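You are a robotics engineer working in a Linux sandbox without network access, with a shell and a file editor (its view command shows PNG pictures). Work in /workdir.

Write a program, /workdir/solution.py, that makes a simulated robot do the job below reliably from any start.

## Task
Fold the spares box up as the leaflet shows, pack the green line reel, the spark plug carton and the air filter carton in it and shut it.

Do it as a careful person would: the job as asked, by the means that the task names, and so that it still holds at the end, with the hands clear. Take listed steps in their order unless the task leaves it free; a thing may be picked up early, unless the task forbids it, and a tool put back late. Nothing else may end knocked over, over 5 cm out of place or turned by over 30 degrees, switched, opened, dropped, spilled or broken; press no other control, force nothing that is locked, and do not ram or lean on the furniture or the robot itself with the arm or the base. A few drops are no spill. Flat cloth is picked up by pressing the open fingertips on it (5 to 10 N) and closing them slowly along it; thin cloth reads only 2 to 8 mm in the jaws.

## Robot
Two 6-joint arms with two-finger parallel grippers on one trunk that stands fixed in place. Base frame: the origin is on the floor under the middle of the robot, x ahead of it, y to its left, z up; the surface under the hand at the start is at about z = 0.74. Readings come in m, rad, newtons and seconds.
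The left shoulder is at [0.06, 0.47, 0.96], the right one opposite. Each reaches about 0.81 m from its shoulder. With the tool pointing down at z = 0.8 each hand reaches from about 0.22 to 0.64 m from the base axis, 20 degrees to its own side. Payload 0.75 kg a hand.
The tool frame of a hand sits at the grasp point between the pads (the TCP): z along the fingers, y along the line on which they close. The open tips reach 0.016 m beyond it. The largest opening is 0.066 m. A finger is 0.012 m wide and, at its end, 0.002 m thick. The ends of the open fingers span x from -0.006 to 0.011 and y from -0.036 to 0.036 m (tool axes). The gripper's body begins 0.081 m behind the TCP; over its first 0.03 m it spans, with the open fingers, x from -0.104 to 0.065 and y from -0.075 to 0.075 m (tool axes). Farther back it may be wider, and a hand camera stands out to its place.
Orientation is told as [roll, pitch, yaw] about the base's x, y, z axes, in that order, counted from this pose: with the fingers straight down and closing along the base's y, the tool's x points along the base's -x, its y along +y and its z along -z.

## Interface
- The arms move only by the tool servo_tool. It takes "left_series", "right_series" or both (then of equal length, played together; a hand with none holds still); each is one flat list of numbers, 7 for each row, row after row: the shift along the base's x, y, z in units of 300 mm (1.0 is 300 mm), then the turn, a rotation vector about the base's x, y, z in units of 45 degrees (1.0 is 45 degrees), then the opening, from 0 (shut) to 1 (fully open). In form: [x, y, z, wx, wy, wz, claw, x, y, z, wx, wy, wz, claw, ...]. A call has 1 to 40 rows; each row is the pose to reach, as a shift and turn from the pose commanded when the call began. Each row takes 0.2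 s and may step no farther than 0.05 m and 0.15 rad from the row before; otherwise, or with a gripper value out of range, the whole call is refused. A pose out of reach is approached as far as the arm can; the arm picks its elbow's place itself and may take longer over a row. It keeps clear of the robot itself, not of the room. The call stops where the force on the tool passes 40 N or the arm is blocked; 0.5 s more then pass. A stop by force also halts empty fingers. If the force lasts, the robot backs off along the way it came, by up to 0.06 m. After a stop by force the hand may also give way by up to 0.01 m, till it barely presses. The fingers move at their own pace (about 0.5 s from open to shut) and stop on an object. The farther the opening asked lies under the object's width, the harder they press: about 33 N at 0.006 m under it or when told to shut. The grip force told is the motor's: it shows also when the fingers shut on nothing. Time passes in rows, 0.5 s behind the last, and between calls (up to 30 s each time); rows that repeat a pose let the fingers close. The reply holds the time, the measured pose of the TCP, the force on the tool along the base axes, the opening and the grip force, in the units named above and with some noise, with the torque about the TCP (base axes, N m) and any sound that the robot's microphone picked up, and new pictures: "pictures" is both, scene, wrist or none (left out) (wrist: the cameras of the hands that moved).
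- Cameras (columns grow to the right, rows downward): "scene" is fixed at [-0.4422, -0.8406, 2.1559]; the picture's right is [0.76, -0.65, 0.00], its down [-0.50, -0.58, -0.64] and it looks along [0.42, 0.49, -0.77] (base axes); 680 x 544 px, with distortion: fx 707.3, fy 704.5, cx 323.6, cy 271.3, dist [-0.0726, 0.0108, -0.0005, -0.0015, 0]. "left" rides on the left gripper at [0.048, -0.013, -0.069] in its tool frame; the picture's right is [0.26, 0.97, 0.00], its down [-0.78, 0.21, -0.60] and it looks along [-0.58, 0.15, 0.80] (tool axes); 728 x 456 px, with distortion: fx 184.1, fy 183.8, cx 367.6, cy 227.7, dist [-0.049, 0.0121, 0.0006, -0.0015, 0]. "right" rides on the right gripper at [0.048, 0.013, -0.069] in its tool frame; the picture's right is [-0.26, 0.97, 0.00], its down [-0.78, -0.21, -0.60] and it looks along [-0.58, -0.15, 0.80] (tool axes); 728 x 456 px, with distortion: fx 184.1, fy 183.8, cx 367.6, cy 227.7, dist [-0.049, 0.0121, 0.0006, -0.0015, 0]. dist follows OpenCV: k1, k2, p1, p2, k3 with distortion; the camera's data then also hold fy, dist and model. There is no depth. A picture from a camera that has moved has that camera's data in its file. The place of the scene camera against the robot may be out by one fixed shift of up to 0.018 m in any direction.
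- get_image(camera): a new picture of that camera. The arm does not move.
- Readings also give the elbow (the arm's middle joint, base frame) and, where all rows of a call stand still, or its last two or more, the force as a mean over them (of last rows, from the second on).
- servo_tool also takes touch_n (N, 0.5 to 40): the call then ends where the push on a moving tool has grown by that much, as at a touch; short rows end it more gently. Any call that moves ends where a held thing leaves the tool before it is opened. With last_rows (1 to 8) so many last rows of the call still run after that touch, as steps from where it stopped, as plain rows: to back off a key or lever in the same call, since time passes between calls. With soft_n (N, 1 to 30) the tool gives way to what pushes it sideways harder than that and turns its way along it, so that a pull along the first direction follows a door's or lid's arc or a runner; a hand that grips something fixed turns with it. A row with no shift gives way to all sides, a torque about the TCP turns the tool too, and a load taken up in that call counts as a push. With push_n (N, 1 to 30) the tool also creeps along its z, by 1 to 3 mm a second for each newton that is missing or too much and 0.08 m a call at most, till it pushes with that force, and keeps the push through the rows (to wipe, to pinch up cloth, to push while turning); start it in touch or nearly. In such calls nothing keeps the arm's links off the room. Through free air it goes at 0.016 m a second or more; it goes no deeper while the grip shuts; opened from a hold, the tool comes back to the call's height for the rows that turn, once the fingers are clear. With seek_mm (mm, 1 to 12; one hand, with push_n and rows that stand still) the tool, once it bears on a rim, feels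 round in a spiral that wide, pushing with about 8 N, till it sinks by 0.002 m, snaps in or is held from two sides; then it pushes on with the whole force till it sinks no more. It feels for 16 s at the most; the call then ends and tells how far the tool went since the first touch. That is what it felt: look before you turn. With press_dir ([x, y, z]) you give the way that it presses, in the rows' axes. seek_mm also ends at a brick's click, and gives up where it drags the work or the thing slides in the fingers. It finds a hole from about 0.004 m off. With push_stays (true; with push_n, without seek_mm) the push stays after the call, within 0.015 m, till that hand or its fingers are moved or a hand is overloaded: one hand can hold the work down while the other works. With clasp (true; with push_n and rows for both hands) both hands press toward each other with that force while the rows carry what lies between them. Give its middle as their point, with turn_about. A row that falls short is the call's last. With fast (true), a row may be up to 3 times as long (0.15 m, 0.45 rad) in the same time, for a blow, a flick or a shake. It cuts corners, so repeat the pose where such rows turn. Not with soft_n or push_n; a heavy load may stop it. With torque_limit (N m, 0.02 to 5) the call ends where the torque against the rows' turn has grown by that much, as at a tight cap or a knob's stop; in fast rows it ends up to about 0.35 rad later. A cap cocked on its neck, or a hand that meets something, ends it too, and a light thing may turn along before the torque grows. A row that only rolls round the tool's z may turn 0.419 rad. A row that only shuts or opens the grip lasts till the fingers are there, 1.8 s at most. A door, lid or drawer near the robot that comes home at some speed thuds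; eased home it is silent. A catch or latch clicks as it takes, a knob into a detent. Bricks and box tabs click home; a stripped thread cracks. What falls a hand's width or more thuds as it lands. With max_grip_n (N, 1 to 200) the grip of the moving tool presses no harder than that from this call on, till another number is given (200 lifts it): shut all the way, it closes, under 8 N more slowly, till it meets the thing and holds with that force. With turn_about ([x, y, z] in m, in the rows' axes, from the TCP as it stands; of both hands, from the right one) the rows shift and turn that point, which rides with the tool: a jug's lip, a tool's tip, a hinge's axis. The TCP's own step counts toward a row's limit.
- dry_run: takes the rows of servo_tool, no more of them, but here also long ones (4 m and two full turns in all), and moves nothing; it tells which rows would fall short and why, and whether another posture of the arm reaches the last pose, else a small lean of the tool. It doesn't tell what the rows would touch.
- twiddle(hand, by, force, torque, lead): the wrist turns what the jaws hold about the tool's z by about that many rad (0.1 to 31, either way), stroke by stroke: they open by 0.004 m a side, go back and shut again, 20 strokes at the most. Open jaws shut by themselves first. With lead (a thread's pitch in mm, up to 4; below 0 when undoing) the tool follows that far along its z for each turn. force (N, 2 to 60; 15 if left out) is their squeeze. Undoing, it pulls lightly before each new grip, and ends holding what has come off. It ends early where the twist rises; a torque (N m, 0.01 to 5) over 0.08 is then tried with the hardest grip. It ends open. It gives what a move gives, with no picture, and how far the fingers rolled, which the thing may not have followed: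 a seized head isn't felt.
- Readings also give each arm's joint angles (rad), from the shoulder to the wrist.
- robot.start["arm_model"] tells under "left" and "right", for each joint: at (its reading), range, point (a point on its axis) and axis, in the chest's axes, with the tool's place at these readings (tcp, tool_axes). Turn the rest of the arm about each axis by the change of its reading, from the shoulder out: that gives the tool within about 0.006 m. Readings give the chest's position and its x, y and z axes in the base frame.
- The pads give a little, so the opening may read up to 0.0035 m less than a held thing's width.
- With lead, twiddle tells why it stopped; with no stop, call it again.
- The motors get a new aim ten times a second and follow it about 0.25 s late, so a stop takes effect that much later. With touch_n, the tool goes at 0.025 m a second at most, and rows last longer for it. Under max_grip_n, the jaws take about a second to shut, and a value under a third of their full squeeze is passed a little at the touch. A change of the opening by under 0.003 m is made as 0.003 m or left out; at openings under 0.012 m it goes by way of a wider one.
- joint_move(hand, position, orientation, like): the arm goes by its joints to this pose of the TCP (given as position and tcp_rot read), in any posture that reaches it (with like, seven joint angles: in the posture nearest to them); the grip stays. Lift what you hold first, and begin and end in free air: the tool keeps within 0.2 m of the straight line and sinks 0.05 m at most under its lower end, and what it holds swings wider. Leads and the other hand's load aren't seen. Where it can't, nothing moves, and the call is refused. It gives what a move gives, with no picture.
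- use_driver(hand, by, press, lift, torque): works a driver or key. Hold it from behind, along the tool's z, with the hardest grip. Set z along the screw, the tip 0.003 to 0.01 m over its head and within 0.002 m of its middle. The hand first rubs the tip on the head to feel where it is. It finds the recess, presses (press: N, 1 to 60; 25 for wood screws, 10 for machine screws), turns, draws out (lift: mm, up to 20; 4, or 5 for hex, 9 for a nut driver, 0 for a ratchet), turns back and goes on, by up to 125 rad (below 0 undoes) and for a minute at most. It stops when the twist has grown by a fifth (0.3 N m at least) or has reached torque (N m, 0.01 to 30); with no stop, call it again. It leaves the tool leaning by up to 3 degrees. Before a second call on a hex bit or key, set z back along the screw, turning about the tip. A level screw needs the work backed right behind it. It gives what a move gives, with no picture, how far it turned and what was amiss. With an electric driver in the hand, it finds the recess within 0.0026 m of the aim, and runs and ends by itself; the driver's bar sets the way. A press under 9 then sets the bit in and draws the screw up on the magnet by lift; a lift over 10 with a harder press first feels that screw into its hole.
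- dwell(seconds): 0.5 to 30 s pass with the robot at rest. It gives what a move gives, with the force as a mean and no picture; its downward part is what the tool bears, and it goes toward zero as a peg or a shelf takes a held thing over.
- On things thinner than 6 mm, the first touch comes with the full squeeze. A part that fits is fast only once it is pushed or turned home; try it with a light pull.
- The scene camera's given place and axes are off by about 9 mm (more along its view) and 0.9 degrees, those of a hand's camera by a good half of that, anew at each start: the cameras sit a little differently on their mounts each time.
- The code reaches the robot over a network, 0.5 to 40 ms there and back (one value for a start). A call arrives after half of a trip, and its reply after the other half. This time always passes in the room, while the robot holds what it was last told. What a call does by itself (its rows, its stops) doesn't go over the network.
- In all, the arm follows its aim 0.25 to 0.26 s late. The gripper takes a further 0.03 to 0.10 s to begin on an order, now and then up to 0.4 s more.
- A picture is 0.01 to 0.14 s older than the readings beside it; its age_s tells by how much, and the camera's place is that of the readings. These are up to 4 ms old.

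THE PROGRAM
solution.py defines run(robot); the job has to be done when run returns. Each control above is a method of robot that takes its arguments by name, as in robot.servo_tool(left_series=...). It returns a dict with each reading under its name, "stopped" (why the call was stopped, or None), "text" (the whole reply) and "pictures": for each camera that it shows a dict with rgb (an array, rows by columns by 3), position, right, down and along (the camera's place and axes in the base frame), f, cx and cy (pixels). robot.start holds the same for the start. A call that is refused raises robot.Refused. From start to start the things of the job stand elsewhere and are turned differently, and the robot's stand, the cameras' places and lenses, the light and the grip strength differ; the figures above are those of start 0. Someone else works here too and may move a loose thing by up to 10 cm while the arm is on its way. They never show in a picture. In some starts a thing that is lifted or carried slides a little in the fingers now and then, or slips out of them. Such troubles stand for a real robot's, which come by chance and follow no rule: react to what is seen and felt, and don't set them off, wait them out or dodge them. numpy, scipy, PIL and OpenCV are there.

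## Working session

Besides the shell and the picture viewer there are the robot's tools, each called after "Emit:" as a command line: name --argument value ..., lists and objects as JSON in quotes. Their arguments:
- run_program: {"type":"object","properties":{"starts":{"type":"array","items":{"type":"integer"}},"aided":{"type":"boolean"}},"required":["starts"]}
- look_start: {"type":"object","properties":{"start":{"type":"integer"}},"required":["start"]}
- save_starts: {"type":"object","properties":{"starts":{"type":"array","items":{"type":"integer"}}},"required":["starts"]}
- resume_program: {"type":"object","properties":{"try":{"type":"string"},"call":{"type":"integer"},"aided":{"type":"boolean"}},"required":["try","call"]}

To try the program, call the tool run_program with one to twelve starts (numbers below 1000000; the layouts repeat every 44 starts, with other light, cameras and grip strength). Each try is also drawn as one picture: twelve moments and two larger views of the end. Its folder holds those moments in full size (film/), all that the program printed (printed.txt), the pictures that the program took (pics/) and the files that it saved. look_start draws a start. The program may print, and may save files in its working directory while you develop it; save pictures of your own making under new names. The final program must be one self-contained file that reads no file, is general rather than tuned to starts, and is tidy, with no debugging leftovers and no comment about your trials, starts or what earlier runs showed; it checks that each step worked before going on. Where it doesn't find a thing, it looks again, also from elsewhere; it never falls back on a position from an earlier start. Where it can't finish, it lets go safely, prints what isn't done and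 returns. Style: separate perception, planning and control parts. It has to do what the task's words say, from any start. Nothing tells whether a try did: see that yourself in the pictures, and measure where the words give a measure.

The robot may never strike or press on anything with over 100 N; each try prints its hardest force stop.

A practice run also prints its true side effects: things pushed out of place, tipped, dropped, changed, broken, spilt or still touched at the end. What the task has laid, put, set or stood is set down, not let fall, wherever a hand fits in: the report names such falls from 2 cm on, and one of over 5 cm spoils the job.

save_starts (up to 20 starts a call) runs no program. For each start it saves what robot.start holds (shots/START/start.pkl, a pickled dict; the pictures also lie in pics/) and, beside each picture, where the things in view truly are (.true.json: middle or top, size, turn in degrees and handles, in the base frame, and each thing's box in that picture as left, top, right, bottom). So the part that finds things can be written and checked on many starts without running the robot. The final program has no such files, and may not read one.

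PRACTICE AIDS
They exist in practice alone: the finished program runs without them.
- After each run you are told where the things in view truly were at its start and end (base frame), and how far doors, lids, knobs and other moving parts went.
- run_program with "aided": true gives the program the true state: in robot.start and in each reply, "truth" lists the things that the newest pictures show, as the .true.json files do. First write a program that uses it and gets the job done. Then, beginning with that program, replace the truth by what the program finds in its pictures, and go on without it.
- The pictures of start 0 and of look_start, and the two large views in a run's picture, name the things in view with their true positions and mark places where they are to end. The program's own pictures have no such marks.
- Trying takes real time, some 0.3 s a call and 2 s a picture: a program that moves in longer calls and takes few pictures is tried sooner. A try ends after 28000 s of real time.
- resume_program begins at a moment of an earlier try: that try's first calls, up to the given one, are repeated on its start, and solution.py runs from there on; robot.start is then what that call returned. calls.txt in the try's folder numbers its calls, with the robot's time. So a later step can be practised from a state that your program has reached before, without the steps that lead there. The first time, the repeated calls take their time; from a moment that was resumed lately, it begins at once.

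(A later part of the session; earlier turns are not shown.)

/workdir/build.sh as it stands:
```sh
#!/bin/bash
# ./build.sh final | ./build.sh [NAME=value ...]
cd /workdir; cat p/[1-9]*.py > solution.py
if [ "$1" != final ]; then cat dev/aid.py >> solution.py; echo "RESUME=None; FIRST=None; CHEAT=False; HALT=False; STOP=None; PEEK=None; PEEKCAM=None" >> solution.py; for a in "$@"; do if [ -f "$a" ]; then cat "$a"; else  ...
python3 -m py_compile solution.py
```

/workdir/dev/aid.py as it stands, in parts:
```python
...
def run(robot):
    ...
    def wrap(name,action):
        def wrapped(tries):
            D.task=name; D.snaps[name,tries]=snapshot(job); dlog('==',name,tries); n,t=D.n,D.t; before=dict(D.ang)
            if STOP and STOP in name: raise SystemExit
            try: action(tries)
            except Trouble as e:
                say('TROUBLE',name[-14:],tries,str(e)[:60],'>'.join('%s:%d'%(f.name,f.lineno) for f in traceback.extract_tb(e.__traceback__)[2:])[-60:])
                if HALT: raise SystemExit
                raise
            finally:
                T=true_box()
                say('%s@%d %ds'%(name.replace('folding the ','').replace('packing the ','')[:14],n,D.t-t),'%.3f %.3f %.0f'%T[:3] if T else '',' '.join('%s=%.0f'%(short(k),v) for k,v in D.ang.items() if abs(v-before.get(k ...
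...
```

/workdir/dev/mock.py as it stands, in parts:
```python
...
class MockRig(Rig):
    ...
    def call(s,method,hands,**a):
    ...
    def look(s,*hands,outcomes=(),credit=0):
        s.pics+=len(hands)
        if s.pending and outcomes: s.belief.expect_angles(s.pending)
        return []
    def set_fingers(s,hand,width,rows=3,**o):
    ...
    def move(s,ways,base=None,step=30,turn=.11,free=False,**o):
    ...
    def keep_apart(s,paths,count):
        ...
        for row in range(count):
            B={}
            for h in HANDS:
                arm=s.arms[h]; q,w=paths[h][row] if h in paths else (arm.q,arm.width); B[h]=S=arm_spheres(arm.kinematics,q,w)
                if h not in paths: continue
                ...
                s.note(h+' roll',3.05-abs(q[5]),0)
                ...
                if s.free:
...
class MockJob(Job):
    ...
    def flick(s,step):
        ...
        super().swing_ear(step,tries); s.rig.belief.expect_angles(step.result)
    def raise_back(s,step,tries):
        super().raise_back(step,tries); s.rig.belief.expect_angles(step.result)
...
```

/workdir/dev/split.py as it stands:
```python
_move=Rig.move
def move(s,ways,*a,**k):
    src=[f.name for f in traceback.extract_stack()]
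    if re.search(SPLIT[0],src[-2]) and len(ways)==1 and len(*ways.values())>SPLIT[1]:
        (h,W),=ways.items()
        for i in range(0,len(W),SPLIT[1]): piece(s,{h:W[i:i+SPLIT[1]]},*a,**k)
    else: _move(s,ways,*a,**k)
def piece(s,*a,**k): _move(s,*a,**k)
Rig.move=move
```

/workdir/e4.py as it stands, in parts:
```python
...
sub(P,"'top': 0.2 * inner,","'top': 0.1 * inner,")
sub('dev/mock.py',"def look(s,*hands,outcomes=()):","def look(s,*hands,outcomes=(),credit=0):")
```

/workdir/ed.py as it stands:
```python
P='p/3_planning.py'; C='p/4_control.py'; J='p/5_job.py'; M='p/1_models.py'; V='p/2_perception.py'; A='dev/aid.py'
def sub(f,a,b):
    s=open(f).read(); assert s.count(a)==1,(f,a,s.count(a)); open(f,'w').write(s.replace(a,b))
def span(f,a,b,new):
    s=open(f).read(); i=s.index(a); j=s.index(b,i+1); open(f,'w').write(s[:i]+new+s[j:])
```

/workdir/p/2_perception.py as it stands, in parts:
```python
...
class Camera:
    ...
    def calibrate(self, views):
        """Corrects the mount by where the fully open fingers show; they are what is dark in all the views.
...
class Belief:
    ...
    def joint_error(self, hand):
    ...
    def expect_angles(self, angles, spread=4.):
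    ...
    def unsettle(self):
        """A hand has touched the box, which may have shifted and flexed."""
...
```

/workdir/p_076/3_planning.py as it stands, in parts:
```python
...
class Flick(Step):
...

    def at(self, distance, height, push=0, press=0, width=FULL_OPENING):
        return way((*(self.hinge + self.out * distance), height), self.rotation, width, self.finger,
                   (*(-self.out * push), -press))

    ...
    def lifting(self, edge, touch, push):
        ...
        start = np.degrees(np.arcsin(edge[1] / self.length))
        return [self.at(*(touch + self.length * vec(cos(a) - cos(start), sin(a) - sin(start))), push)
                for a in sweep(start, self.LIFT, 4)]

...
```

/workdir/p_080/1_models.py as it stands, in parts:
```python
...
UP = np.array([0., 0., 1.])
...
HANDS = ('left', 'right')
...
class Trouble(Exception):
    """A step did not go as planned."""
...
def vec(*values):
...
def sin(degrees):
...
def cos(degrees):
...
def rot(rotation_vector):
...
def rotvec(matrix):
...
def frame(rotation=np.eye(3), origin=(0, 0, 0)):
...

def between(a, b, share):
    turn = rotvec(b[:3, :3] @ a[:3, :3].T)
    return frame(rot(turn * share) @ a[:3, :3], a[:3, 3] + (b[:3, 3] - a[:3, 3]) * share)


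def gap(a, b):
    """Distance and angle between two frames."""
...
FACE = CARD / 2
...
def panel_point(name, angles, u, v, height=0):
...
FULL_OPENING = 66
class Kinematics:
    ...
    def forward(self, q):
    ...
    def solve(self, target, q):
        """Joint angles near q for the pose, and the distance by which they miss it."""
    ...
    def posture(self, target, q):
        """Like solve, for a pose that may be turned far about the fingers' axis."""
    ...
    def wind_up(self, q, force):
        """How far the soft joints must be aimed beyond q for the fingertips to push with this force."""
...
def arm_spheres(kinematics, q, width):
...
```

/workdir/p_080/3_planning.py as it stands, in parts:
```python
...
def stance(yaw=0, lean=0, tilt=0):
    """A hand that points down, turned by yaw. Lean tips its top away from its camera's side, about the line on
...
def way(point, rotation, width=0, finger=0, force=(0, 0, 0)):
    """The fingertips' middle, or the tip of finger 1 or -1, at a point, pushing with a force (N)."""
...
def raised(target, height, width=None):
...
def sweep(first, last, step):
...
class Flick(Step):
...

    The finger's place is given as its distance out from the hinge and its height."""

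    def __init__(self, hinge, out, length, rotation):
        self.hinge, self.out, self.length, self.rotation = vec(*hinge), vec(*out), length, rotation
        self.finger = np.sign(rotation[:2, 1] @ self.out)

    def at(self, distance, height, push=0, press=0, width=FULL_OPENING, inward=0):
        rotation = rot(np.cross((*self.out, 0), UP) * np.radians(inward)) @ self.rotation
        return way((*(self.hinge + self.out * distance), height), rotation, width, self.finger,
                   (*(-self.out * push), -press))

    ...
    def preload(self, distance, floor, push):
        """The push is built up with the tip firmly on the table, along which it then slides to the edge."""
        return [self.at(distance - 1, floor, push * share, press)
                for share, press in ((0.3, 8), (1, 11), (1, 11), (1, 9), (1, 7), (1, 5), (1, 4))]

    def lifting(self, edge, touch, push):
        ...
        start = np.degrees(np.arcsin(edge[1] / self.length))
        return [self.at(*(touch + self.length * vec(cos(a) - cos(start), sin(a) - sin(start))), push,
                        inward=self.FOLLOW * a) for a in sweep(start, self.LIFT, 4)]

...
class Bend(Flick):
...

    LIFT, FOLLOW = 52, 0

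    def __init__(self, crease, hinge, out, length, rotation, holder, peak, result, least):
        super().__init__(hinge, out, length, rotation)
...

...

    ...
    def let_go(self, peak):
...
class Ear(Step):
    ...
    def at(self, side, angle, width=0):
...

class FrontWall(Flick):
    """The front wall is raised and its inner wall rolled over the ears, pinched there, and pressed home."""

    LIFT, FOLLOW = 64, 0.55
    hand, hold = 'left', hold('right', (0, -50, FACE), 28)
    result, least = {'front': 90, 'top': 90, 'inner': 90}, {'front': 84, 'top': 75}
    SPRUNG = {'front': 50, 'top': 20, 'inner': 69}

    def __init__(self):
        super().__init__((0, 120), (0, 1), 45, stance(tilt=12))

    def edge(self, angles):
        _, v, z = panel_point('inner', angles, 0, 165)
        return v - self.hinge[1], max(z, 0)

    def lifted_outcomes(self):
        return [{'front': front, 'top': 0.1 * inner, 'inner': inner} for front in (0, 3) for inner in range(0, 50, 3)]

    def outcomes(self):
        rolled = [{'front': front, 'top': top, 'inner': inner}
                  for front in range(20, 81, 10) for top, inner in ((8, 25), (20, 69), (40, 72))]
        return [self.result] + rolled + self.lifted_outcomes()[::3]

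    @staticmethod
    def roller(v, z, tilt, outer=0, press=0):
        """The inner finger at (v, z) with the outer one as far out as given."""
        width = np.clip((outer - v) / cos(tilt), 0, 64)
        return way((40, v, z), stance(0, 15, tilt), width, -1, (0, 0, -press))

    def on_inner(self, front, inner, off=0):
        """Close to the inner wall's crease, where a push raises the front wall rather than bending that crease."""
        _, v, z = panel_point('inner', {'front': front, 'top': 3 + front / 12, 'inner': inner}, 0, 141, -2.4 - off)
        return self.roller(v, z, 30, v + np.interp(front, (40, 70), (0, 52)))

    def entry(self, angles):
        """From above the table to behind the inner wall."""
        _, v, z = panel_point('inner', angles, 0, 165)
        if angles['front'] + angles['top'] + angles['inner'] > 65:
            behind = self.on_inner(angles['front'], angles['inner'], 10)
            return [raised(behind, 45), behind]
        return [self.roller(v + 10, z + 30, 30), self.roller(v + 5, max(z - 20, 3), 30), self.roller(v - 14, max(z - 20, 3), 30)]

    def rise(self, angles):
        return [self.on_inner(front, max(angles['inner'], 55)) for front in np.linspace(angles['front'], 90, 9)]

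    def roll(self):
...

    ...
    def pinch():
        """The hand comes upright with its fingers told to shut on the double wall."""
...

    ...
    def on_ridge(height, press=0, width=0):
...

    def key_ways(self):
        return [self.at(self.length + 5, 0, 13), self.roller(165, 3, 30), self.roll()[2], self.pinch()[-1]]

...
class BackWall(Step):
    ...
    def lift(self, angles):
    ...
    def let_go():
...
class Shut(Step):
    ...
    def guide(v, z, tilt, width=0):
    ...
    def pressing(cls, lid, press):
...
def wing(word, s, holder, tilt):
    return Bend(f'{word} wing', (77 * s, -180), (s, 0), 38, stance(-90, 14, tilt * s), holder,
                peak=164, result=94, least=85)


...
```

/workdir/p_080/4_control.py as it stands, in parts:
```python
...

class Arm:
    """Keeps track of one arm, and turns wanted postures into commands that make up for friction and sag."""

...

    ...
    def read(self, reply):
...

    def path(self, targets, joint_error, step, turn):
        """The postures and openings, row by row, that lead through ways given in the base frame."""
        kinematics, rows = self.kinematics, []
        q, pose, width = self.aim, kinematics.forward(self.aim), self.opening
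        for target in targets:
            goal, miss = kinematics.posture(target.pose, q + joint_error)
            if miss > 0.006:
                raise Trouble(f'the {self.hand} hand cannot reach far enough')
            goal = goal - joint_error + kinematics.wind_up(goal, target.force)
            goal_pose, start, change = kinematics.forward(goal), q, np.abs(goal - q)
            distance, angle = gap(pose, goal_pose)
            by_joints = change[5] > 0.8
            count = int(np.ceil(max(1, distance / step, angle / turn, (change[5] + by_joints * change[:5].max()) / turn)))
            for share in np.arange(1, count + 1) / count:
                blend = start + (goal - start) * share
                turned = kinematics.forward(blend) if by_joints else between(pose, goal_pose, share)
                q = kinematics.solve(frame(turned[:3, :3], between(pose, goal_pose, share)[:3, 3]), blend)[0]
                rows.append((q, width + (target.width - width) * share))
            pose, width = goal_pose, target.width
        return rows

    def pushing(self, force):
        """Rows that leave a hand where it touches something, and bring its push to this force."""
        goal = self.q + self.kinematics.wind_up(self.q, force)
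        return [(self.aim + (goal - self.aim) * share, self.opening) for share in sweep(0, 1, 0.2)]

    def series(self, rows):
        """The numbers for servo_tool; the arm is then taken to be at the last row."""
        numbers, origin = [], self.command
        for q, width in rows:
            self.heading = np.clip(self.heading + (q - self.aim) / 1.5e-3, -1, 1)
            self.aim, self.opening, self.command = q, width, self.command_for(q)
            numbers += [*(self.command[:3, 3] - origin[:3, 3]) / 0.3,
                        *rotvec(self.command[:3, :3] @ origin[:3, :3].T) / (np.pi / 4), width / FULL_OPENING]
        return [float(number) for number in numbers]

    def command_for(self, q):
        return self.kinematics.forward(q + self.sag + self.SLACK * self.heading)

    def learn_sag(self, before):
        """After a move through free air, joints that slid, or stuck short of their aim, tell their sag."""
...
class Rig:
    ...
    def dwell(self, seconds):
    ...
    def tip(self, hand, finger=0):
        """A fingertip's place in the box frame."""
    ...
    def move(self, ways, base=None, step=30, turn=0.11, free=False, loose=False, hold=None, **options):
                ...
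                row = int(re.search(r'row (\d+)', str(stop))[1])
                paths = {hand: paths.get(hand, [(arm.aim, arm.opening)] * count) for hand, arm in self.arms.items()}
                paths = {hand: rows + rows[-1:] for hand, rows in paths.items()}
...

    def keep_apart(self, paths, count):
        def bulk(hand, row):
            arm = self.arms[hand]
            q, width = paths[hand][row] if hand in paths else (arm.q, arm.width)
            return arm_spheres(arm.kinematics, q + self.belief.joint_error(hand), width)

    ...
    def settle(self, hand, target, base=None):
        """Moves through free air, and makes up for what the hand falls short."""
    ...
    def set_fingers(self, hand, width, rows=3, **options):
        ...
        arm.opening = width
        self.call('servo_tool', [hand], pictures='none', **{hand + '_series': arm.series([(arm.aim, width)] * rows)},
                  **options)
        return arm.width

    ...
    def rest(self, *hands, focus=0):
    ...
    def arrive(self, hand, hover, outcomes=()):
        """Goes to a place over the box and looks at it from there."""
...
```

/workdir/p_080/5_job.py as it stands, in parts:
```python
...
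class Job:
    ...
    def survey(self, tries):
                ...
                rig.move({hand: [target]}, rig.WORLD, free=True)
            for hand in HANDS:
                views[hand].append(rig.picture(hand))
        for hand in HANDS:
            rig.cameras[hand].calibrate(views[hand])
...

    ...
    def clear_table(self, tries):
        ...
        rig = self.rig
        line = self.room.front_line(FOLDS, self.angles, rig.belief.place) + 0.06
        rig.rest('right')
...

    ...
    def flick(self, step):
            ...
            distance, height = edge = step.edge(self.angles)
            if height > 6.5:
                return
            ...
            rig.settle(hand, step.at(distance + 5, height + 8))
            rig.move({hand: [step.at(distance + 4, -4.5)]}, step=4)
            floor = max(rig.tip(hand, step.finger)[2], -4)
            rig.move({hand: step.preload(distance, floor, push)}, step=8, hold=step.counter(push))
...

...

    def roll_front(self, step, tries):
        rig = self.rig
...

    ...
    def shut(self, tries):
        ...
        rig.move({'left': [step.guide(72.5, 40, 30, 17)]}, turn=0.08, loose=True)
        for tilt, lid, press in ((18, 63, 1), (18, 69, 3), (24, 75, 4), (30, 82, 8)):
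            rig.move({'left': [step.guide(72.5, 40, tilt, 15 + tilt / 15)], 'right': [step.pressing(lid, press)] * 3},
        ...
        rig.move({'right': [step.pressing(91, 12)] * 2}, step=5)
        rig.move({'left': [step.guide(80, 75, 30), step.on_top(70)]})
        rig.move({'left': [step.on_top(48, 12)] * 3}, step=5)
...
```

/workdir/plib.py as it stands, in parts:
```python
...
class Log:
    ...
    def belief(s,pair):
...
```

```bash
cd /workdir && cat > /tmp/e5.py <<'EOF'
exec(open('ed.py').read())
# --- rows carry the expected posture
sub(C,'''class Arm:
    """Keeps track''','''Row = namedtuple('Row', 'aim width posture')


class Arm:
    """Keeps track''')
span(C,"    def path(self","    def command_for",'''    def path(self, targets, joint_error, step, turn):
        """The rows that lead through ways given in the base frame. A push takes the aim beyond the posture."""
        kinematics, rows = self.kinematics, []
        q, pose, width, wound = self.aim, kinematics.forward(self.aim), self.opening, self.aim - self.q
        for target in targets:
            goal, miss = kinematics.posture(target.pose, q + joint_error)
            if miss > 0.006:
                raise Trouble(f'the {self.hand} hand cannot reach far enough')
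            goal_wound = kinematics.wind_up(goal, target.force)
            goal = goal - joint_error + goal_wound
            goal_pose, start, change = kinematics.forward(goal), q, np.abs(goal - q)
            (distance, angle), by_joints = gap(pose, goal_pose), change[5] > 0.8
            angle = max(angle, change[5] + by_joints * change[:5].max())
            count = int(np.ceil(max(1, distance / step, angle / turn)))
            for share in np.arange(1, count + 1) / count:
                blend, straight = mix(start, goal, share), between(pose, goal_pose, share)
                turned = kinematics.forward(blend) if by_joints else straight
                q = kinematics.solve(frame(turned[:3, :3], straight[:3, 3]), blend)[0]
                rows.append(Row(q, mix(width, target.width, share), q - mix(wound, goal_wound, share)))
            pose, width, wound = goal_pose, target.width, goal_wound
        return rows

    def still(self):
        return Row(self.aim, self.opening, self.q)

    def pushing(self, force):
        """Rows that leave a hand where it touches something, and bring its push to this force."""
        goal = self.q + self.kinematics.wind_up(self.q, force)
        return [Row(mix(self.aim, goal, share), self.opening, self.q) for share in sweep(0, 1, 0.2)]

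    def series(self, rows):
        """The numbers for servo_tool; the arm is then taken to be at the last row."""
        numbers, origin = [], self.command
        for aim, width, _ in rows:
            self.heading = np.clip(self.heading + (aim - self.aim) / 1.5e-3, -1, 1)
            self.aim, self.opening, self.command = aim, width, self.command_for(aim)
            numbers += [*(self.command[:3, 3] - origin[:3, 3]) / 0.3,
                        *rotvec(self.command[:3, :3] @ origin[:3, :3].T) / (np.pi / 4), width / FULL_OPENING]
        return [float(number) for number in numbers]

''')
sub(M,'''def between(a, b, share):
    turn = rotvec(b[:3, :3] @ a[:3, :3].T)
    return frame(rot(turn * share) @ a[:3, :3], a[:3, 3] + (b[:3, 3] - a[:3, 3]) * share)''','''def mix(a, b, share):
    return a + (b - a) * share


def between(a, b, share):
    turn = rotvec(b[:3, :3] @ a[:3, :3].T)
    return frame(rot(turn * share) @ a[:3, :3], mix(a[:3, 3], b[:3, 3], share))''')
sub(C,"paths.get(hand, [(arm.aim, arm.opening)] * count)","paths.get(hand, [arm.still()] * count)")
sub(C,"""            q, width = paths[hand][row] if hand in paths else (arm.q, arm.width)
            return arm_spheres(arm.kinematics, q + self.belief.joint_error(hand), width)""",
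"""            _, width, posture = paths[hand][row] if hand in paths else arm.still()
            return arm_spheres(arm.kinematics, posture + self.belief.joint_error(hand), width)""")
sub(C,"""        self.call('servo_tool', [hand], pictures='none', **{hand + '_series': arm.series([(arm.aim, width)] * rows)},
                  **options)""","""        series = {hand + '_series': arm.series([arm.still()] * rows)}
        self.call('servo_tool', [hand], pictures='none', **series, **options)""")
sub('dev/mock.py',"q,w=paths[h][row] if h in paths else (arm.q,arm.width)","_,w,q=paths[h][row] if h in paths else arm.still()")
# --- calibration check
sub(J,"""        for hand in HANDS:
            rig.cameras[hand].calibrate(views[hand])
""","""        if min(rig.cameras[hand].calibrate(views[hand]) for hand in HANDS) < 0.82 - 0.1 * tries:
            raise Trouble('the fingers are not to be made out')
""")
# --- flick
sub(P,"""    def at(self, distance, height, push=0, press=0, width=FULL_OPENING, inward=0):
        rotation = rot(np.cross((*self.out, 0), UP) * np.radians(inward)) @ self.rotation
        return way((*(self.hinge + self.out * distance), height), rotation, width, self.finger,""",
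"""    def at(self, distance, height, push=0, press=0, width=FULL_OPENING):
        return way((*(self.hinge + self.out * distance), height), self.rotation, width, self.finger,""")
sub(P,'''    The finger's place is given as its distance out from the hinge and its height."""
''','''    The finger's place is given as its distance out from the hinge and its height."""

    LIFT, ENOUGH = 52, 6.5
''')
sub(P,"""    LIFT, FOLLOW = 52, 0

""","")
sub(P,"""        return [self.at(distance - 1, floor, push * share, press)
                for share, press in ((0.3, 8), (1, 11), (1, 11), (1, 9), (1, 7), (1, 5), (1, 4))]""",
"""        return [self.at(distance - 1, floor, push * share, push - relief)
                for share, relief in ((0.3, 7), (1, 3), (1, 3), (1, 5), (1, 7), (1, 8.5), (1, 8.5))]""")
sub(P,"""        return [self.at(*(touch + self.length * vec(cos(a) - cos(start), sin(a) - sin(start))), push,
                        inward=self.FOLLOW * a) for a in sweep(start, self.LIFT, 4)]""",
"""        return [self.at(*(touch + self.length * vec(cos(a) - cos(start), sin(a) - sin(start))), push)
                for a in sweep(start, self.LIFT, 4)]""")
sub(J,"if height > 6.5:","if height > step.ENOUGH:")
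sub(J,"""            rig.move({hand: [step.at(distance + 4, -4.5)]}, step=4)
""","""            for depth in (0.5, 4.5):
                if rig.arms[hand].load < 11:
                    rig.move({hand: [step.at(distance + 4, -depth)]}, step=4)
""")
sub(P,"peak=164, result=94, least=85)","peak=155, result=95, least=86)")
# --- front wall
span(P,"class FrontWall(Flick):","    @staticmethod\n    def roller",'''class FrontWall(Flick):
    """The front wall is raised and its inner wall rolled over the ears, pinched there, and pressed home.

    A crease softens once it has been bent far, and then takes up all further bending. So the inner wall is first
    gripped by its faces and led along a way that bends its own crease, and then the front wall's."""

    ENOUGH, PARTS = 11, ('front', 'top', 'inner')
    hand, hold = 'left', hold('right', (0, -50, FACE), 28)
    result, least = {'front': 90, 'top': 90, 'inner': 90}, {'front': 84, 'top': 75}

    def __init__(self):
        super().__init__((0, 120), (0, 1), 45, stance(tilt=12))

    def bent(self, *angles):
        return dict(zip(self.PARTS, angles))

    def edge(self, angles):
        _, v, z = panel_point('inner', angles, 0, 165)
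        return v - self.hinge[1], max(z, 0)

    def lifted_outcomes(self):
        return [self.bent(0, 0.3 * angle, 0.7 * angle) for angle in range(0, 56, 3)]

    def creased_outcomes(self):
        return [self.bent(front, top, inner) for front in (40, 0, 10, 20, 30, 50, 60, 70)
                for top, inner in ((5, 58), (5, 35), (20, 69), (45, 65))]

    def outcomes(self):
        return [self.result, self.bent(0, 80, 10)] + self.creased_outcomes() + self.lifted_outcomes()[::2]

    def gripping(self, angles, width=0, distance=18, force=(0, 0, 0)):
        _, v, z = panel_point('inner', self.bent(*angles), 0, 123.5 + distance)
        return way((0, v, z), stance(tilt=90 - sum(angles)), width, force=force)

    def graspable(self, angles):
        """If the inner wall is still low, the lower finger will wedge it up this far."""
        front, top, inner = (angles[name] for name in self.PARTS)
        return front, top, max(inner, 48 - front - top)

    def reaching(self, angles):
        return [self.gripping(self.graspable(angles), width, distance)
                for width, distance in ((FULL_OPENING, 72), (FULL_OPENING, 37), (30, 19))]

    def creasing(self, angles):
        start = min(sum(self.graspable(angles)), 100)
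        return ([self.gripping((0, 0, inner), force=(0, 4, -13)) for inner in sweep(start, 108, 7)]
                + [self.gripping((front, 0, 108 - front), force=(0, -6 * sin(front), -5 * sin(front)))
                   for front in sweep(0, 70, 7)])

    def releasing(self):
        return [self.gripping((42, 4, 56), *grip) for grip in ((0, 18), (34, 18), (34, 18), (34, 70))]

''')
span(P,"    def entry(self, angles):","    def rise(self",'''    def entry(self, angles):
        """From above to behind the inner wall."""
        behind = self.on_inner(angles['front'], angles['inner'] + angles['top'] - 6, 14)
        return [raised(behind, 45), behind]

''')
sub(P,"""        return [self.at(self.length + 5, 0, 13), self.roller(165, 3, 30), self.roll()[2], self.pinch()[-1]]""",
"""        return [self.at(self.length + 5, 0, 13), self.gripping((70, 0, 38)), self.roll()[2], self.pinch()[-1]]""")
span(J,"    def roll_front(self","    def raise_back",'''    def crease_front(self, step):
        rig = self.rig
        if step.edge(self.angles)[1] < 16:
            self.flick(step)
        rig.arrive('left', step.reaching(self.angles)[0])
        angles = self.angles
        rig.settle('left', step.reaching(angles)[0])
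        rig.move({'left': step.reaching(angles)[1:]}, step=7)
        if not 0.8 < rig.set_fingers('left', 0) < 7:
            raise Trouble('the inner wall is not between the fingers')
        rig.move({'left': step.creasing(angles)}, step=8, turn=0.13)
        rig.dwell(2)
        rig.move({'left': step.releasing()}, step=15)
        rig.belief.expect_angles(step.creased_outcomes()[0])
        rig.belief.unsettle()

    def roll_front(self, step, tries):
        rig = self.rig
        if self.angles['front'] < 22 or self.angles['inner'] < 42:
            self.crease_front(step)
        rig.arrive('left', step.entry(self.angles)[0], step.creased_outcomes())
        rig.settle('left', step.entry(self.angles)[1])
        rig.move({'left': step.rise(self.angles) + step.roll()}, step=7, loose=True)
        rig.arms['left'].opening = 0
        rig.move({'left': step.pinch()}, turn=0.05, loose=True)
        if not 6.5 < rig.set_fingers('left', 0, 2, max_grip_n=10) < 12:
            raise Trouble('the front wall is not pinched double')
        rig.belief.expect_angles(step.bent(90, 60, 119))
        rig.let_go('right', height=90)
        self.latch_front(step)

    def latch_front(self, step):
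        """The right hand presses on the ridge until the tabs click, and on after the left one has let go."""
        rig = self.rig
        rig.arrive('right', step.on_ridge(85, width=50))
        rig.settle('right', step.on_ridge(57))
        clicks, pinched = rig.clicks, True
        for press in range(10, 50, 4):
            rig.move({'right': [step.on_ridge(47, press)] * 2}, step=6)
            if pinched and (rig.clicks > clicks or rig.arms['right'].load > 33):
                rig.set_fingers('left', 24, max_grip_n=200)
                pinched = False
            if not pinched and rig.arms['right'].load > 30 or rig.tip('right')[2] < 38:
                break
        rig.move({'right': [step.on_ridge(47), step.on_ridge(90)]}, step=15)
        rig.rest('right')
        rig.set_fingers('left', 30, max_grip_n=200)
        rig.lift('left')

''')
sub(J,"rig.belief.place) + 0.06","rig.belief.place) + 0.07")
# --- shut
span(J,"        for tilt, lid, press in ((18, 63, 1)","        rig.move({'left': [step.guide(80, 75, 30)",'''        for tilt, lid, press in ((18, 63, 1), (18, 69, 4), (24, 75, 8), (28, 82, 12), (30, 86, 16), (30, 88, 20)):
            rig.move({'left': [step.guide(72.5, 40, tilt, 15 + tilt / 15)], 'right': [step.pressing(lid, press)] * 3},
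                     step=3, turn=0.05, loose=True)
            if lid > 80 and step.is_down(rig.tip('right'), 81):
                break
        else:
            raise Trouble('the flap does not go in')
        rig.move({'left': [step.guide(82, 46, 40, 17), step.guide(95, 60, 40, 17)]}, step=6, loose=True)
        rig.move({'right': [step.pressing(91, 12)] * 2}, step=5)
        if not step.is_down(rig.tip('right'), 85):
            raise Trouble('the flap rests on the front wall')
''')
sub(P,"""    @staticmethod
    def on_top(height""","""    def is_down(self, tip, lid):
        return tip[2] < panel_point('lid', {'back': 90, 'lid': lid}, 0, -116.5 - self.GRIP, -FACE)[2]

    @staticmethod
    def on_top(height""")
sub('dev/mock.py',"if s.pending and outcomes: s.belief.expect_angles(s.pending)","if s.pending and outcomes: s.belief.expect_angles(s.pending); s.pending=None")
EOF
python3 /tmp/e5.py && (python3 dev/mock.py 2 11 > /tmp/m1.txt 2>&1 & python3 dev/mock.py 14 4 > /tmp/m2.txt 2>&1; wait; cat /tmp/m1.txt /tmp/m2.txt | cut -c1-330)
```

```text
2 cpu 37 sim 799 s pics 98 calls 370 filter(0.39 0.26) plug(0.48 0.26) line(0.38 0.35) drag(far side 0.390 -0.060 0) drag(far front ear 0.345 0.010 6) line(0.32 -0.02) plug(0.38 0.01) filter(0.31 0.03)
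11 cpu 32 sim 807 s pics 102 calls 381 plug(0.38 0.31) filter(0.47 0.31) line(0.29 0.31) drag(near side 0.375 0.060 0) drag(far back ear 0.355 0.020 -6) drag(near wing 0.350 0.030 8) line(0.32 -0.00) plug(0.39 0.03) filter(0.32 0.05)
14 cpu 40 sim 856 s pics 110 calls 413 line(0.38 0.30) filter(0.47 0.30) plug(0.56 0.30) drag(far side 0.420 -0.070 -4) drag(near side 0.435 0.040 12) drag(far back ear 0.400 -0.070 4) drag(far wing 0.425 0.070 -2) drag(back 0.395 -0.000 2) line(0.37 -0.03) plug(0.43 -0.00) filter(0.36 0.02)
4 cpu 36 sim 828 s pics 106 calls 390 plug(0.38 0.26) line(0.29 0.26) filter(0.38 0.35) drag(far side 0.325 -0.100 0) drag(near side 0.380 -0.080 0) drag(far front ear 0.350 0.010 -2) drag(near wing 0.335 0.030 14) line(0.31 -0.00) plug(0.37 0.03) filter(0.30 0.05)
```

```bash
cd /workdir && ./build.sh CHEAT=True HALT=True "RESUME='080_start2'" "STOP='back ear'" dev/split.py "SPLIT=('crease_front|roll_front',4)"
```

```text
(no output)
```

Emit:
resume_program --try "080_start2" --call 211 --aided true

```text
start 2: the program ran to its end; ended at 469 s after 70 calls; force stops 0; side effects: none; picture: runs/081_start2/film.png
truly, at the start (base frame, m): spares box middle [0.462, -0.161, 0.741], turned -167.0 degrees; green line reel middle [0.348, 0.187, 0.749], turned -109.0 degrees; spares box inside top [0.462, -0.163, 0.743], turned -167.0 degrees; spark plug carton middle [0.457, 0.196, 0.749], turned -71.0 degrees; air filter carton middle [0.529, 0.2, 0.748], turned -83.0 degrees; spares box inner wall middle [0.43, -0.019, 0.741], turned to 0.0 degrees (shut 90.0, open 0.0); spares box wall top middle [0.435, -0.044, 0.741], turned to -0.0 degrees (shut 90.0, open 0.0); spares box right front ear middle [0.339, -0.09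, 0.741], turned to -0.0 degrees (shut 90.0, open 0.0); spares box front wall middle [0.441, -0.069, 0.741], turned to -0.0 degrees (shut 90.0, open 0.0); spares box right side middle [0.36, -0.184, 0.741], turned to 0.0 degrees (shut 90.0, open 0.0); spares box left front ear middle [0.542, -0.044, 0.741], turned to -0.0 degrees (shut 90.0, open 0.0); spares box right back ear middle [0.381, -0.275, 0.741], turned to 0.0 degrees (shut 90.0, open 0.0); spares box back wall middle [0.482, -0.253, 0.741], turned to -0.0 degrees (shut 90.0, open 0.0); spares box left side middle [0.563, -0.139, 0.741], turned to 0.0 degrees (shut 90.0, open 0.0); spares box right lid wing middle [0.41, -0.364, 0.741], turned to 0.0 degrees (shut 90.0, open 0.0)
truly, at the end (base frame, m): spares box middle [0.362, -0.003, 0.742], turned -178.0 degrees; green line reel middle [0.318, 0.256, 0.749], turned -109.0 degrees; spares box inside top [0.362, -0.005, 0.743], turned -178.0 degrees; spark plug carton middle [0.408, 0.256, 0.749], turned -71.0 degrees; air filter carton middle [0.497, 0.258, 0.748], turned -85.0 degrees; spares box wall top middle [0.36, 0.066, 0.786], turned to 92.9 degrees (shut 90.0, open 0.0); spares box front wall middle [0.36, 0.069, 0.764], turned to 89.4 degrees (shut 90.0, open 0.0); spares box lid middle [0.368, -0.186, 0.742], turned to 0.0 degrees (shut 90.0, open 0.0); spares box lid flap middle [0.371, -0.27, 0.742], turned to 0.1 degrees (shut 90.0, open 0.0); spares box inner wall middle [0.36, 0.062, 0.764], turned to 86.2 degrees (shut 90.0, open 0.0); spares box right front ear middle [0.307, 0.064, 0.764], turned to 89.6 degrees (shut 90.0, open 0.0); spares box right lid wing middle [0.274, -0.192, 0.742], turned to 0.1 degrees (shut 90.0, open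 0.0); spares box left lid wing middle [0.462, -0.186, 0.742], turned to 0.1 degrees (shut 90.0, open 0.0); spares box right back ear middle [0.28, -0.099, 0.764], turned to -9.2 degrees (shut 90.0, open 0.0); spares box left back ear middle [0.446, -0.094, 0.764], turned to 0.5 degrees (shut 90.0, open 0.0); spares box back wall middle [0.365, -0.097, 0.742], turned to -0.0 degrees (shut 90.0, open 0.0)
truly, parts that move: spares box inner wall turns from 90 (shut) to 0 (open) degrees: 0 at the start, -0.1 to 122.1 on the way, 86.2 at the end; spares box wall top turns from 90 (shut) to 0 (open) degrees: -0 at the start, -0 to 94 on the way, 92.9 at the end; spares box right front ear turns from 90 (shut) to 0 (open) degrees: -0 at the start, -23.7 to 149.1 on the way, 89.6 at the end; spares box front wall turns from 90 (shut) to 0 (open) degrees: -0 at the start, -0.1 to 90.7 on the way, 89.4 at the end; spares box right side turns from 90 (shut) to 0 (open) degrees: 0 at the start, 0 to 144.6 on the way, 89.8 at the end; spares box left front ear turns from 90 (shut) to 0 (open) degrees: -0 at the start, -14.6 to 150 on the way, 89.6 at the end; spares box right back ear turns from 90 (shut) to 0 (open) degrees: 0 at the start, -23.7 to 0 on the way, -9.2 at the end; spares box back wall turns from 90 (shut) to 0 (open) degrees: -0 at the start, -0.6 to 0.1 on the way, -0 at the end
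resumed ('folding the front', 0) 363.0 363.1
266 heard click, click
281 front@211 105s 0.362 -0.003 2 inner=86 top=93 NFE=90 front=89 NS=90 FFE=90 FS=90
281 END t=468 pics=8
```

```bash
cd /workdir && cat > lg.sh <<'EOF'
#!/bin/bash
# lg.sh RUN FROM TO
awk -v a=$2 -v b=$3 '$1>=a && $1<=b' runs/$1/dev.txt | sed -E 's/^ *([0-9]+) +[0-9.]+ /\1 /; s/servo //; s/\. +/ /g; s/\.\]/]/g; s/\[ +/[/g; s/ +/ /g' | grep -av "press:\|withdraw\|land:\|settle:\|rest:\|arrive:" | sed -E 's/^([0-9]+) [^ ]*>([a-z_]+:[0-9]+>[a-z_]+:[0-9]+) /\1 \2 /' | cut -c1-170
EOF
chmod +x lg.sh; ./lg.sh 081_start2 222 300
```

```text
225 crease_front:1855>flick:1820 l n3 w65.9 F[-4 5 6] tip[-1 137 7] 
226 crease_front:1855>flick:1820 l n1 w65.9 F[-7 8 14] tip[-0 137 7] 
227 crease_front:1855>flick:1822 l n10 w65.9 F[-0 12 0] tip[1 129 7] r n10 w60.1 F[2 -6 13] tip[2 -49 5] 
228 crease_front:1855>flick:1825 l n14 w65.9 F[-1 2 -0] tip[-3 91 52] inner=27 top=3
229 crease_front:1855>flick:1826 l n6 w65.9 F[1 2 -3] tip[-1 132 69] r n6 w59.8 F[0 4 20] tip[1 -48 5] inner=23
231 look l (0.362, -0.003, 2.0, 0) err [7.2 -4 -1 ] front 1/0 top 7/3 inner 15/23
233 look l (0.362, -0.003, 2.0, 0) err [7.1 -3.7 -0.9] FS 85/82
237 roll_front:1871>crease_front:1859 l n8 w29.9 F[-2 3 2] tip[-0 137 15] 
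238 crease_front:1860>set_fingers:1501 l n3 w1.8 F[-2 1 2] tip[-1 134 16] inner=36 top=10
239 crease_front:1862>piece:2096 l n12 w2.2 F[-3 0 17] tip[-0 128 19] inner=64 top=7
240 crease_front:1862>piece:2096 l n6 w1.8 F[-1 -2 17] tip[0 119 20] inner=95 top=5
241 crease_front:1862>piece:2096 l n6 w1.8 F[2 1 -4] tip[-1 115 29] inner=86 top=10 front=12
242 crease_front:1862>piece:2096 l n4 w1.8 F[-3 10 2] tip[-1 104 51] inner=61 front=38
243 crease_front:1862>piece:2096 l n3 w1.8 F[-5 12 7] tip[-1 86 65] inner=40 top=7 front=63
244 dwell nt:1871>crease_front:1863>dwell:1428 inner=39 front=64
245 roll_front:1871>crease_front:1864 l n9 w33.8 F[0 0 -3] tip[-5 94 98] inner=49 top=6 front=32
247 look l (0.362, -0.003, 2.0, 0) err [7.7 -5.1 -1.2] front 33/32 top 6/6 inner 58/49
250 roll_front:1874>piece:2096 l n7 w28.1 F[-4 5 2] tip[41 110 51] inner=56 top=7 front=55
251 roll_front:1874>piece:2096 l n5 w60.1 F[-5 5 3] tip[41 91 48] inner=62 top=9 NFE=88 front=81 FFE=88
252 roll_front:1874>piece:2096 l n9 w39.2 F[-2 3 5] tip[41 57 32] inner=99 top=14 NFE=91 front=91 FFE=91
253 roll_front:1874>piece:2096 l n3 w28.8 F[-7 6 16] tip[41 60 28] inner=112 top=20 NFE=90 front=89 FFE=90 FS=83
254 roll_front:1876>piece:2096 l n11 w8.6 F[-3 3 14] tip[41 68 19] inner=122 top=57 front=91 NS=88 FS=88
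255 roll_front:1876>piece:2096 l n2 w7.9 F[-3 4 11] tip[41 68 18] inner=120 top=59
256 roll_front:1877>set_fingers:1501 l n2 w8.6 F[-4 5 11] tip[41 68 19] 
257 roll_front:1880>let_go:1535 r n8 w60.1 F[-1 -1 -2] tip[1 -39 93] 
259 look r (0.362, -0.003, 2.0, 0) err [8.6 -3.6 -1.4] FS 84/88 FFE 87/90 NFE 84/90
263 roll_front:1881>latch_front:1890 r n6 w0.0 F[-4 -8 14] tip[-55 63 48] 
264 roll_front:1881>latch_front:1890 r n3 w0.0 F[-3 -3 18] tip[-55 64 49] inner=118 top=62
265 roll_front:1881>latch_front:1890 r n3 w0.0 F[-3 -4 20] tip[-56 63 47] inner=111 top=69
266 roll_front:1881>latch_front:1890 r n3 w0.0 F[-2 -2 24] tip[-55 62 46] click, click inner=100 top=80
266 heard click, click
267 latch_front:1892>set_fingers:1501 l n3 w23.8 F[1 -0 1] tip[39 69 10] inner=98
268 roll_front:1881>latch_front:1890 r n3 w0.0 F[-1 -0 24] tip[-55 62 46] inner=96 top=83
269 roll_front:1881>latch_front:1890 r n3 w0.0 F[-2 -0 26] tip[-55 62 46] inner=93 top=87
270 roll_front:1881>latch_front:1890 r n3 w0.0 F[-0 4 29] tip[-55 62 45] inner=89 top=91
271 roll_front:1881>latch_front:1890 r n3 w0.0 F[-2 -2 29] tip[-55 62 45] inner=87 top=93
272 roll_front:1881>latch_front:1890 r n3 w0.0 F[-1 -0 36] tip[-55 62 45] inner=86 top=94
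273 roll_front:1881>latch_front:1896 r n9 w0.0 F[0 -0 -2] tip[-54 69 87] top=93 NFE=90 front=89 FFE=90
275 latch_front:1898>set_fingers:1501 l n3 w29.9 F[-2 3 2] tip[36 70 7] 
276 latch_front:1899>lift:1546 l n5 w29.9 F[-0 0 -3] tip[33 72 65] 
277 joint latch_front:1899>lift:1548>jump:1509 l n0 w29.9 F[-3 3 -0] tip[33 72 66] 
281 look lr (0.362, -0.003, 2.0, 0) err [8.2 -5.3 -1.3] front 90/89 top 90/93 inner 90/86 FFE 87/90 NFE 84/90
281 front@211 105s 0.362 -0.003 2 inner=86 top=93 NFE=90 front=89 NS=90 FFE=90 FS=90
281 == folding the far back ear 0
281 END t=468 pics=8
```

```bash
cd /workdir && cat > /tmp/e6.py <<'EOF'
exec(open('ed.py').read())
span(J,"        clicks, pinched = rig.clicks, True","        rig.move({'right': [step.on_ridge(47), step.on_ridge(90)]}",'''        clicks, press = rig.clicks, 6

        def may_press():
            return press < 58 and rig.arms['right'].load < 33 and rig.tip('right')[2] > 38

        while rig.clicks == clicks and may_press():
            press += 4
            rig.move({'right': [step.on_ridge(47, press)] * 2}, step=6)
        rig.set_fingers('left', 24, max_grip_n=200)
        for more in (4, 8, 12):
            if may_press():
                rig.move({'right': [step.on_ridge(47, press + more)] * 2}, step=6)
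''')
sub(J,"""        rig.set_fingers('left', 30, max_grip_n=200)
        rig.lift('left')""","""        rig.lift('left')""")
EOF
python3 /tmp/e6.py
sed -i 's/            try: action(tries)/            try: action(tries+(S is not None and name==first[0])*first[1])/' dev/aid.py
./build.sh CHEAT=True HALT=True "RESUME='080_start2'" "STOP='back ear'" dev/split.py "SPLIT=('crease_front|roll_front',4)"
```

```text
(no output)
```

Emit:
resume_program --try "080_start2" --call 245 --aided true

```text
start 2: the program ran to its end; ended at 463 s after 32 calls; force stops 1, the hardest at 40 N; side effects: spares box is still touched; spares box inner is still touched; picture: runs/082_start2/film.png
truly, at the start (base frame, m): spares box middle [0.462, -0.161, 0.741], turned -167.0 degrees; green line reel middle [0.348, 0.187, 0.749], turned -109.0 degrees; spares box inside top [0.462, -0.163, 0.743], turned -167.0 degrees; spark plug carton middle [0.457, 0.196, 0.749], turned -71.0 degrees; air filter carton middle [0.529, 0.2, 0.748], turned -83.0 degrees; spares box inner wall middle [0.43, -0.019, 0.741], turned to 0.0 degrees (shut 90.0, open 0.0); spares box wall top middle [0.435, -0.044, 0.741], turned to -0.0 degrees (shut 90.0, open 0.0); spares box right front ear middle [0.339, -0.09, 0.741], turned to -0.0 degrees (shut 90.0, open 0.0); spares box front wall middle [0.441, -0.069, 0.741], turned to -0.0 degrees (shut 90.0, open 0.0); spares box right side middle [0.36, -0.184, 0.741], turned to 0.0 degrees (shut 90.0, open 0.0); spares box left front ear middle [0.542, -0.044, 0.741], turned to -0.0 degrees (shut 90.0, open 0.0); spares box right back ear middle [0.381, -0.275, 0.741], turned to 0.0 degrees (shut 90.0, open 0.0); spares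 box back wall middle [0.482, -0.253, 0.741], turned to -0.0 degrees (shut 90.0, open 0.0); spares box left side middle [0.563, -0.139, 0.741], turned to 0.0 degrees (shut 90.0, open 0.0); spares box right lid wing middle [0.41, -0.364, 0.741], turned to 0.0 degrees (shut 90.0, open 0.0)
truly, at the end (base frame, m): spares box middle [0.365, -0.008, 0.741], turned -180.0 degrees; green line reel middle [0.318, 0.256, 0.749], turned -109.0 degrees; spares box inside top [0.365, -0.009, 0.743], turned -180.0 degrees; spark plug carton middle [0.408, 0.256, 0.749], turned -71.0 degrees; air filter carton middle [0.497, 0.258, 0.748], turned -85.0 degrees; spares box back wall middle [0.365, -0.102, 0.742], turned to 0.0 degrees (shut 90.0, open 0.0); spares box left front ear middle [0.421, 0.055, 0.767], turned to 102.3 degrees (shut 90.0, open 0.0); spares box inner wall middle [0.364, 0.069, 0.784], turned to 1.1 degrees (shut 90.0, open 0.0); spares box wall top middle [0.364, 0.093, 0.775], turned to 111.9 degrees (shut 90.0, open 0.0); spares box front wall middle [0.364, 0.08, 0.758], turned to 44.9 degrees (shut 90.0, open 0.0); spares box left back ear middle [0.449, -0.101, 0.764], turned to 0.5 degrees (shut 90.0, open 0.0); spares box left side middle [0.449, -0.008, 0.764], turned to 83.0 degrees (shut 90.0, open 0.0); spares box right back ear middle [0.277, -0.101, 0.763], turned to -9.2 degrees (shut 90.0, open 0.0); spares box right side middle [0.281, -0.008, 0.764], turned to 83.9 degrees (shut 90.0, open 0.0); spares box right front ear middle [0.309, 0.055, 0.767], turned to 100.4 degrees (shut 90.0, open 0.0); spares box lid middle [0.365, -0.191, 0.742], turned to -0.0 degrees (shut 90.0, open 0.0)
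truly, parts that move: spares box inner wall turns from 90 (shut) to 0 (open) degrees: 0 at the start, -3.3 to 18.7 on the way, 1.1 at the end; spares box wall top turns from 90 (shut) to 0 (open) degrees: -0 at the start, -0 to 149 on the way, 111.9 at the end; spares box right front ear turns from 90 (shut) to 0 (open) degrees: -0 at the start, -0 to 100.7 on the way, 100.4 at the end; spares box front wall turns from 90 (shut) to 0 (open) degrees: -0 at the start, -0 to 58.5 on the way, 44.9 at the end; spares box right side turns from 90 (shut) to 0 (open) degrees: 0 at the start, 0 to 84.1 on the way, 83.9 at the end; spares box left front ear turns from 90 (shut) to 0 (open) degrees: -0 at the start, -0 to 102.6 on the way, 102.3 at the end; spares box right back ear turns from 90 (shut) to 0 (open) degrees: 0 at the start, -9.2 to 0 on the way, -9.2 at the end; spares box back wall turns from 90 (shut) to 0 (open) degrees: -0 at the start, -0 to 0.1 on the way, 0 at the end
resumed ('folding the front', 1) 419.2 419.2
249 off [ 7. -5. -1.] top 19/81 inner 68/6
271 off [  9. -14.  -1.] top 20/66 inner 69/1
277 STOP roll_front:1874>piece:2099 row 9 (left hand): the force on the tool passed its limit at 40 N (the rea
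277 TROUBLE ding the front 0 stopped in row 9 (left hand): the force on the tool passed i 797>roll_front:1874>move:2097>piece:2099>move:1464>call:1425
277 front@245 43s 0.365 -0.008 0 inner=1 top=112 NFE=101 front=45 FFE=103
277 END t=463 pics=5
```

```bash
cd /workdir && ./lg.sh 082_start2 245 320; ./build.sh CHEAT=True HALT=True "RESUME='080_start4'"
```

```text
245 == folding the front 0
249 look lr (0.362, -0.006, 2.0, 0) err [7 -4.8 -1.1] front 19/7 top 19/81 inner 68/6
249 off [7 -5 -1] top 19/81 inner 68/6
251 look r (0.362, -0.006, 2.0, 0) err [6.8 -4.6 -1.2] 
259 look l (0.362, -0.004, 2.0, 0) err [7.1 -4.9 -1.2] 
262 roll_front:1871>crease_front:1859 l n8 w30.2 F[1 -1 1] tip[1 114 32] 
263 crease_front:1860>set_fingers:1501 l n3 w1.8 F[0 -0 2] tip[1 115 32] top=82 front=6
264 crease_front:1862>piece:2099 l n9 w1.8 F[-1 1 0] tip[1 110 29] inner=8 top=93 front=4
265 crease_front:1862>piece:2099 l n4 w1.8 F[0 4 -3] tip[-0 106 42] inner=6 top=80 front=23
266 crease_front:1862>piece:2099 l n4 w1.8 F[-4 12 2] tip[-0 91 59] inner=-1 top=61 front=50
267 crease_front:1862>piece:2099 l n1 w2.2 F[-4 13 5] tip[0 86 62] inner=-3 top=56 front=58
268 dwell nt:1871>crease_front:1863>dwell:1428 front=58
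269 roll_front:1871>crease_front:1864 l n9 w33.8 F[0 1 -3] tip[-3 92 101] inner=1 top=66 front=29
271 look l (0.362, -0.005, 2.0, 0) err [9 -13.5 -1.1] front 21/29 top 20/66 inner 69/1
271 off [9 -14 -1] top 20/66 inner 69/1
275 roll_front:1874>piece:2099 l n6 w24.1 F[-2 4 0] tip[40 110 52] inner=4 top=86 front=37
276 roll_front:1874>piece:2099 l n5 w60.5 F[-5 6 2] tip[38 91 48] top=84 front=30
277 roll_front:1874>piece:2099 l n9 w39.2 F[0 1 1] tip[55 71 55] inner=1 top=112 NFE=101 front=45 NS=84 FFE=103 FS=83
277 STOP roll_front:1874>piece:2099 row 9 (left hand): the force on the tool passed its limit at 40 N (the rea
277 TROUBLE ding the front 0 stopped in row 9 (left hand): the force on the tool passed i 797>roll_front:1874>move:2097>piece:2099>move:1464>call:1425
277 front@245 43s 0.365 -0.008 0 inner=1 top=112 NFE=101 front=45 FFE=103
277 END t=463 pics=5
```

Emit:
resume_program --try "080_start4" --call 560 --aided true

```text
start 4: the program ran to its end; ended at 1008 s after 30 calls; force stops 0; side effects: none; picture: runs/083_start4/film.png
truly, at the start (base frame, m): spares box middle [0.344, -0.099, 0.741], turned -167.0 degrees; green line reel middle [0.259, 0.156, 0.749], turned -105.0 degrees; spares box inside top [0.344, -0.101, 0.743], turned -167.0 degrees; spark plug carton middle [0.339, 0.193, 0.749], turned -78.0 degrees; air filter carton middle [0.423, 0.146, 0.748], turned -80.0 degrees; spares box inner wall middle [0.312, 0.043, 0.741], turned to 0.0 degrees (shut 90.0, open 0.0); spares box wall top middle [0.318, 0.018, 0.741], turned to -0.0 degrees (shut 90.0, open 0.0); spares box front wall middle [0.324, -0.007, 0.741], turned to -0.0 degrees (shut 90.0, open 0.0); spares box left front ear middle [0.425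, 0.018, 0.741], turned to -0.0 degrees (shut 90.0, open 0.0); spares box right front ear middle [0.221, -0.028, 0.741], turned to -0.0 degrees (shut 90.0, open 0.0); spares box right side middle [0.242, -0.122, 0.741], turned to 0.0 degrees (shut 90.0, open 0.0); spares box right back ear middle [0.263, -0.213, 0.741], turned to 0.0 degrees (shut 90.0, open 0.0); spares box left side middle [0.446, -0.077, 0.741], turned to 0.0 degrees (shut 90.0, open 0.0); spares box back wall middle [0.364, -0.191, 0.741], turned to -0.0 degrees (shut 90.0, open 0.0); spares box right lid wing middle [0.293, -0.301, 0.741], turned to 0.0 degrees (shut 90.0, open 0.0); spares box left back ear middle [0.466, -0.168, 0.741], turned to 0.0 degrees (shut 90.0, open 0.0)
truly, at the end (base frame, m): spares box inside top [0.354, 0.018, 0.743], turned -177.0 degrees; spares box wall top middle [0.35, 0.088, 0.787], turned to 86.5 degrees (shut 90.0, open 0.0); spares box front wall middle [0.35, 0.092, 0.764], turned to 89.4 degrees (shut 90.0, open 0.0); spares box inner wall middle [0.351, 0.085, 0.765], turned to 92.6 degrees (shut 90.0, open 0.0); spares box lid flap middle [0.351, 0.08, 0.762], turned to 84.2 degrees (shut 90.0, open 0.0); spares box right front ear middle [0.297, 0.085, 0.764], turned to 89.6 degrees (shut 90.0, open 0.0); spares box back wall middle [0.358, -0.053, 0.764], turned to 87.4 degrees (shut 90.0, open 0.0); spares box lid middle [0.354, 0.013, 0.783], turned to 95.4 degrees (shut 90.0, open 0.0); spares box left side middle [0.435, 0.024, 0.764], turned to 91.6 degrees (shut 90.0, open 0.0); spares box right lid wing middle [0.28, 0.011, 0.766], turned to 99.9 degrees (shut 90.0, open 0.0); spares box right side middle [0.273, 0.016, 0.764], turned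 to 89.7 degrees (shut 90.0, open 0.0); spares box leaflet middle [0.602, -0.172, 0.873], turned -81.0 degrees; orange t-shirt middle [0.484, -0.572, 0.777], its own corners (two of the hem, then the upper outer ends) [[0.412, -0.571, 0.741], [0.483, -0.558, 0.742], [0.536, -0.661, 0.741], [0.435, -0.498, 0.742]], the middle of its top edge [0.573, -0.583, 0.745], 18% lying open
truly, parts that move: spares box inner wall turns from 90 (shut) to 0 (open) degrees: 0 at the start, 0 to 121.2 on the way, 92.6 at the end; spares box wall top turns from 90 (shut) to 0 (open) degrees: -0 at the start, -4.2 to 89.5 on the way, 86.5 at the end; spares box front wall turns from 90 (shut) to 0 (open) degrees: -0 at the start, -0 to 90.6 on the way, 89.4 at the end; spares box left front ear turns from 90 (shut) to 0 (open) degrees: -0 at the start, -19 to 149 on the way, 89.6 at the end; spares box right front ear turns from 90 (shut) to 0 (open) degrees: -0 at the start, -31.8 to 150.3 on the way, 89.6 at the end; spares box right side turns from 90 (shut) to 0 (open) degrees: 0 at the start, 0 to 147.6 on the way, 89.7 at the end; spares box right back ear turns from 90 (shut) to 0 (open) degrees: 0 at the start, -31.8 to 161.5 on the way, 89.4 at the end; spares box left side turns from 90 (shut) to 0 (open) degrees: 0 at the start, 0 to 143 on the way, 91.6 at the end
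resumed ('shutting the box', 0) 950.5 950.5
590 shutting the b@560 57s 0.354 0.020 3 NBE=89 back=87 lid=95 flap=84
590 END t=1007 pics=5
```

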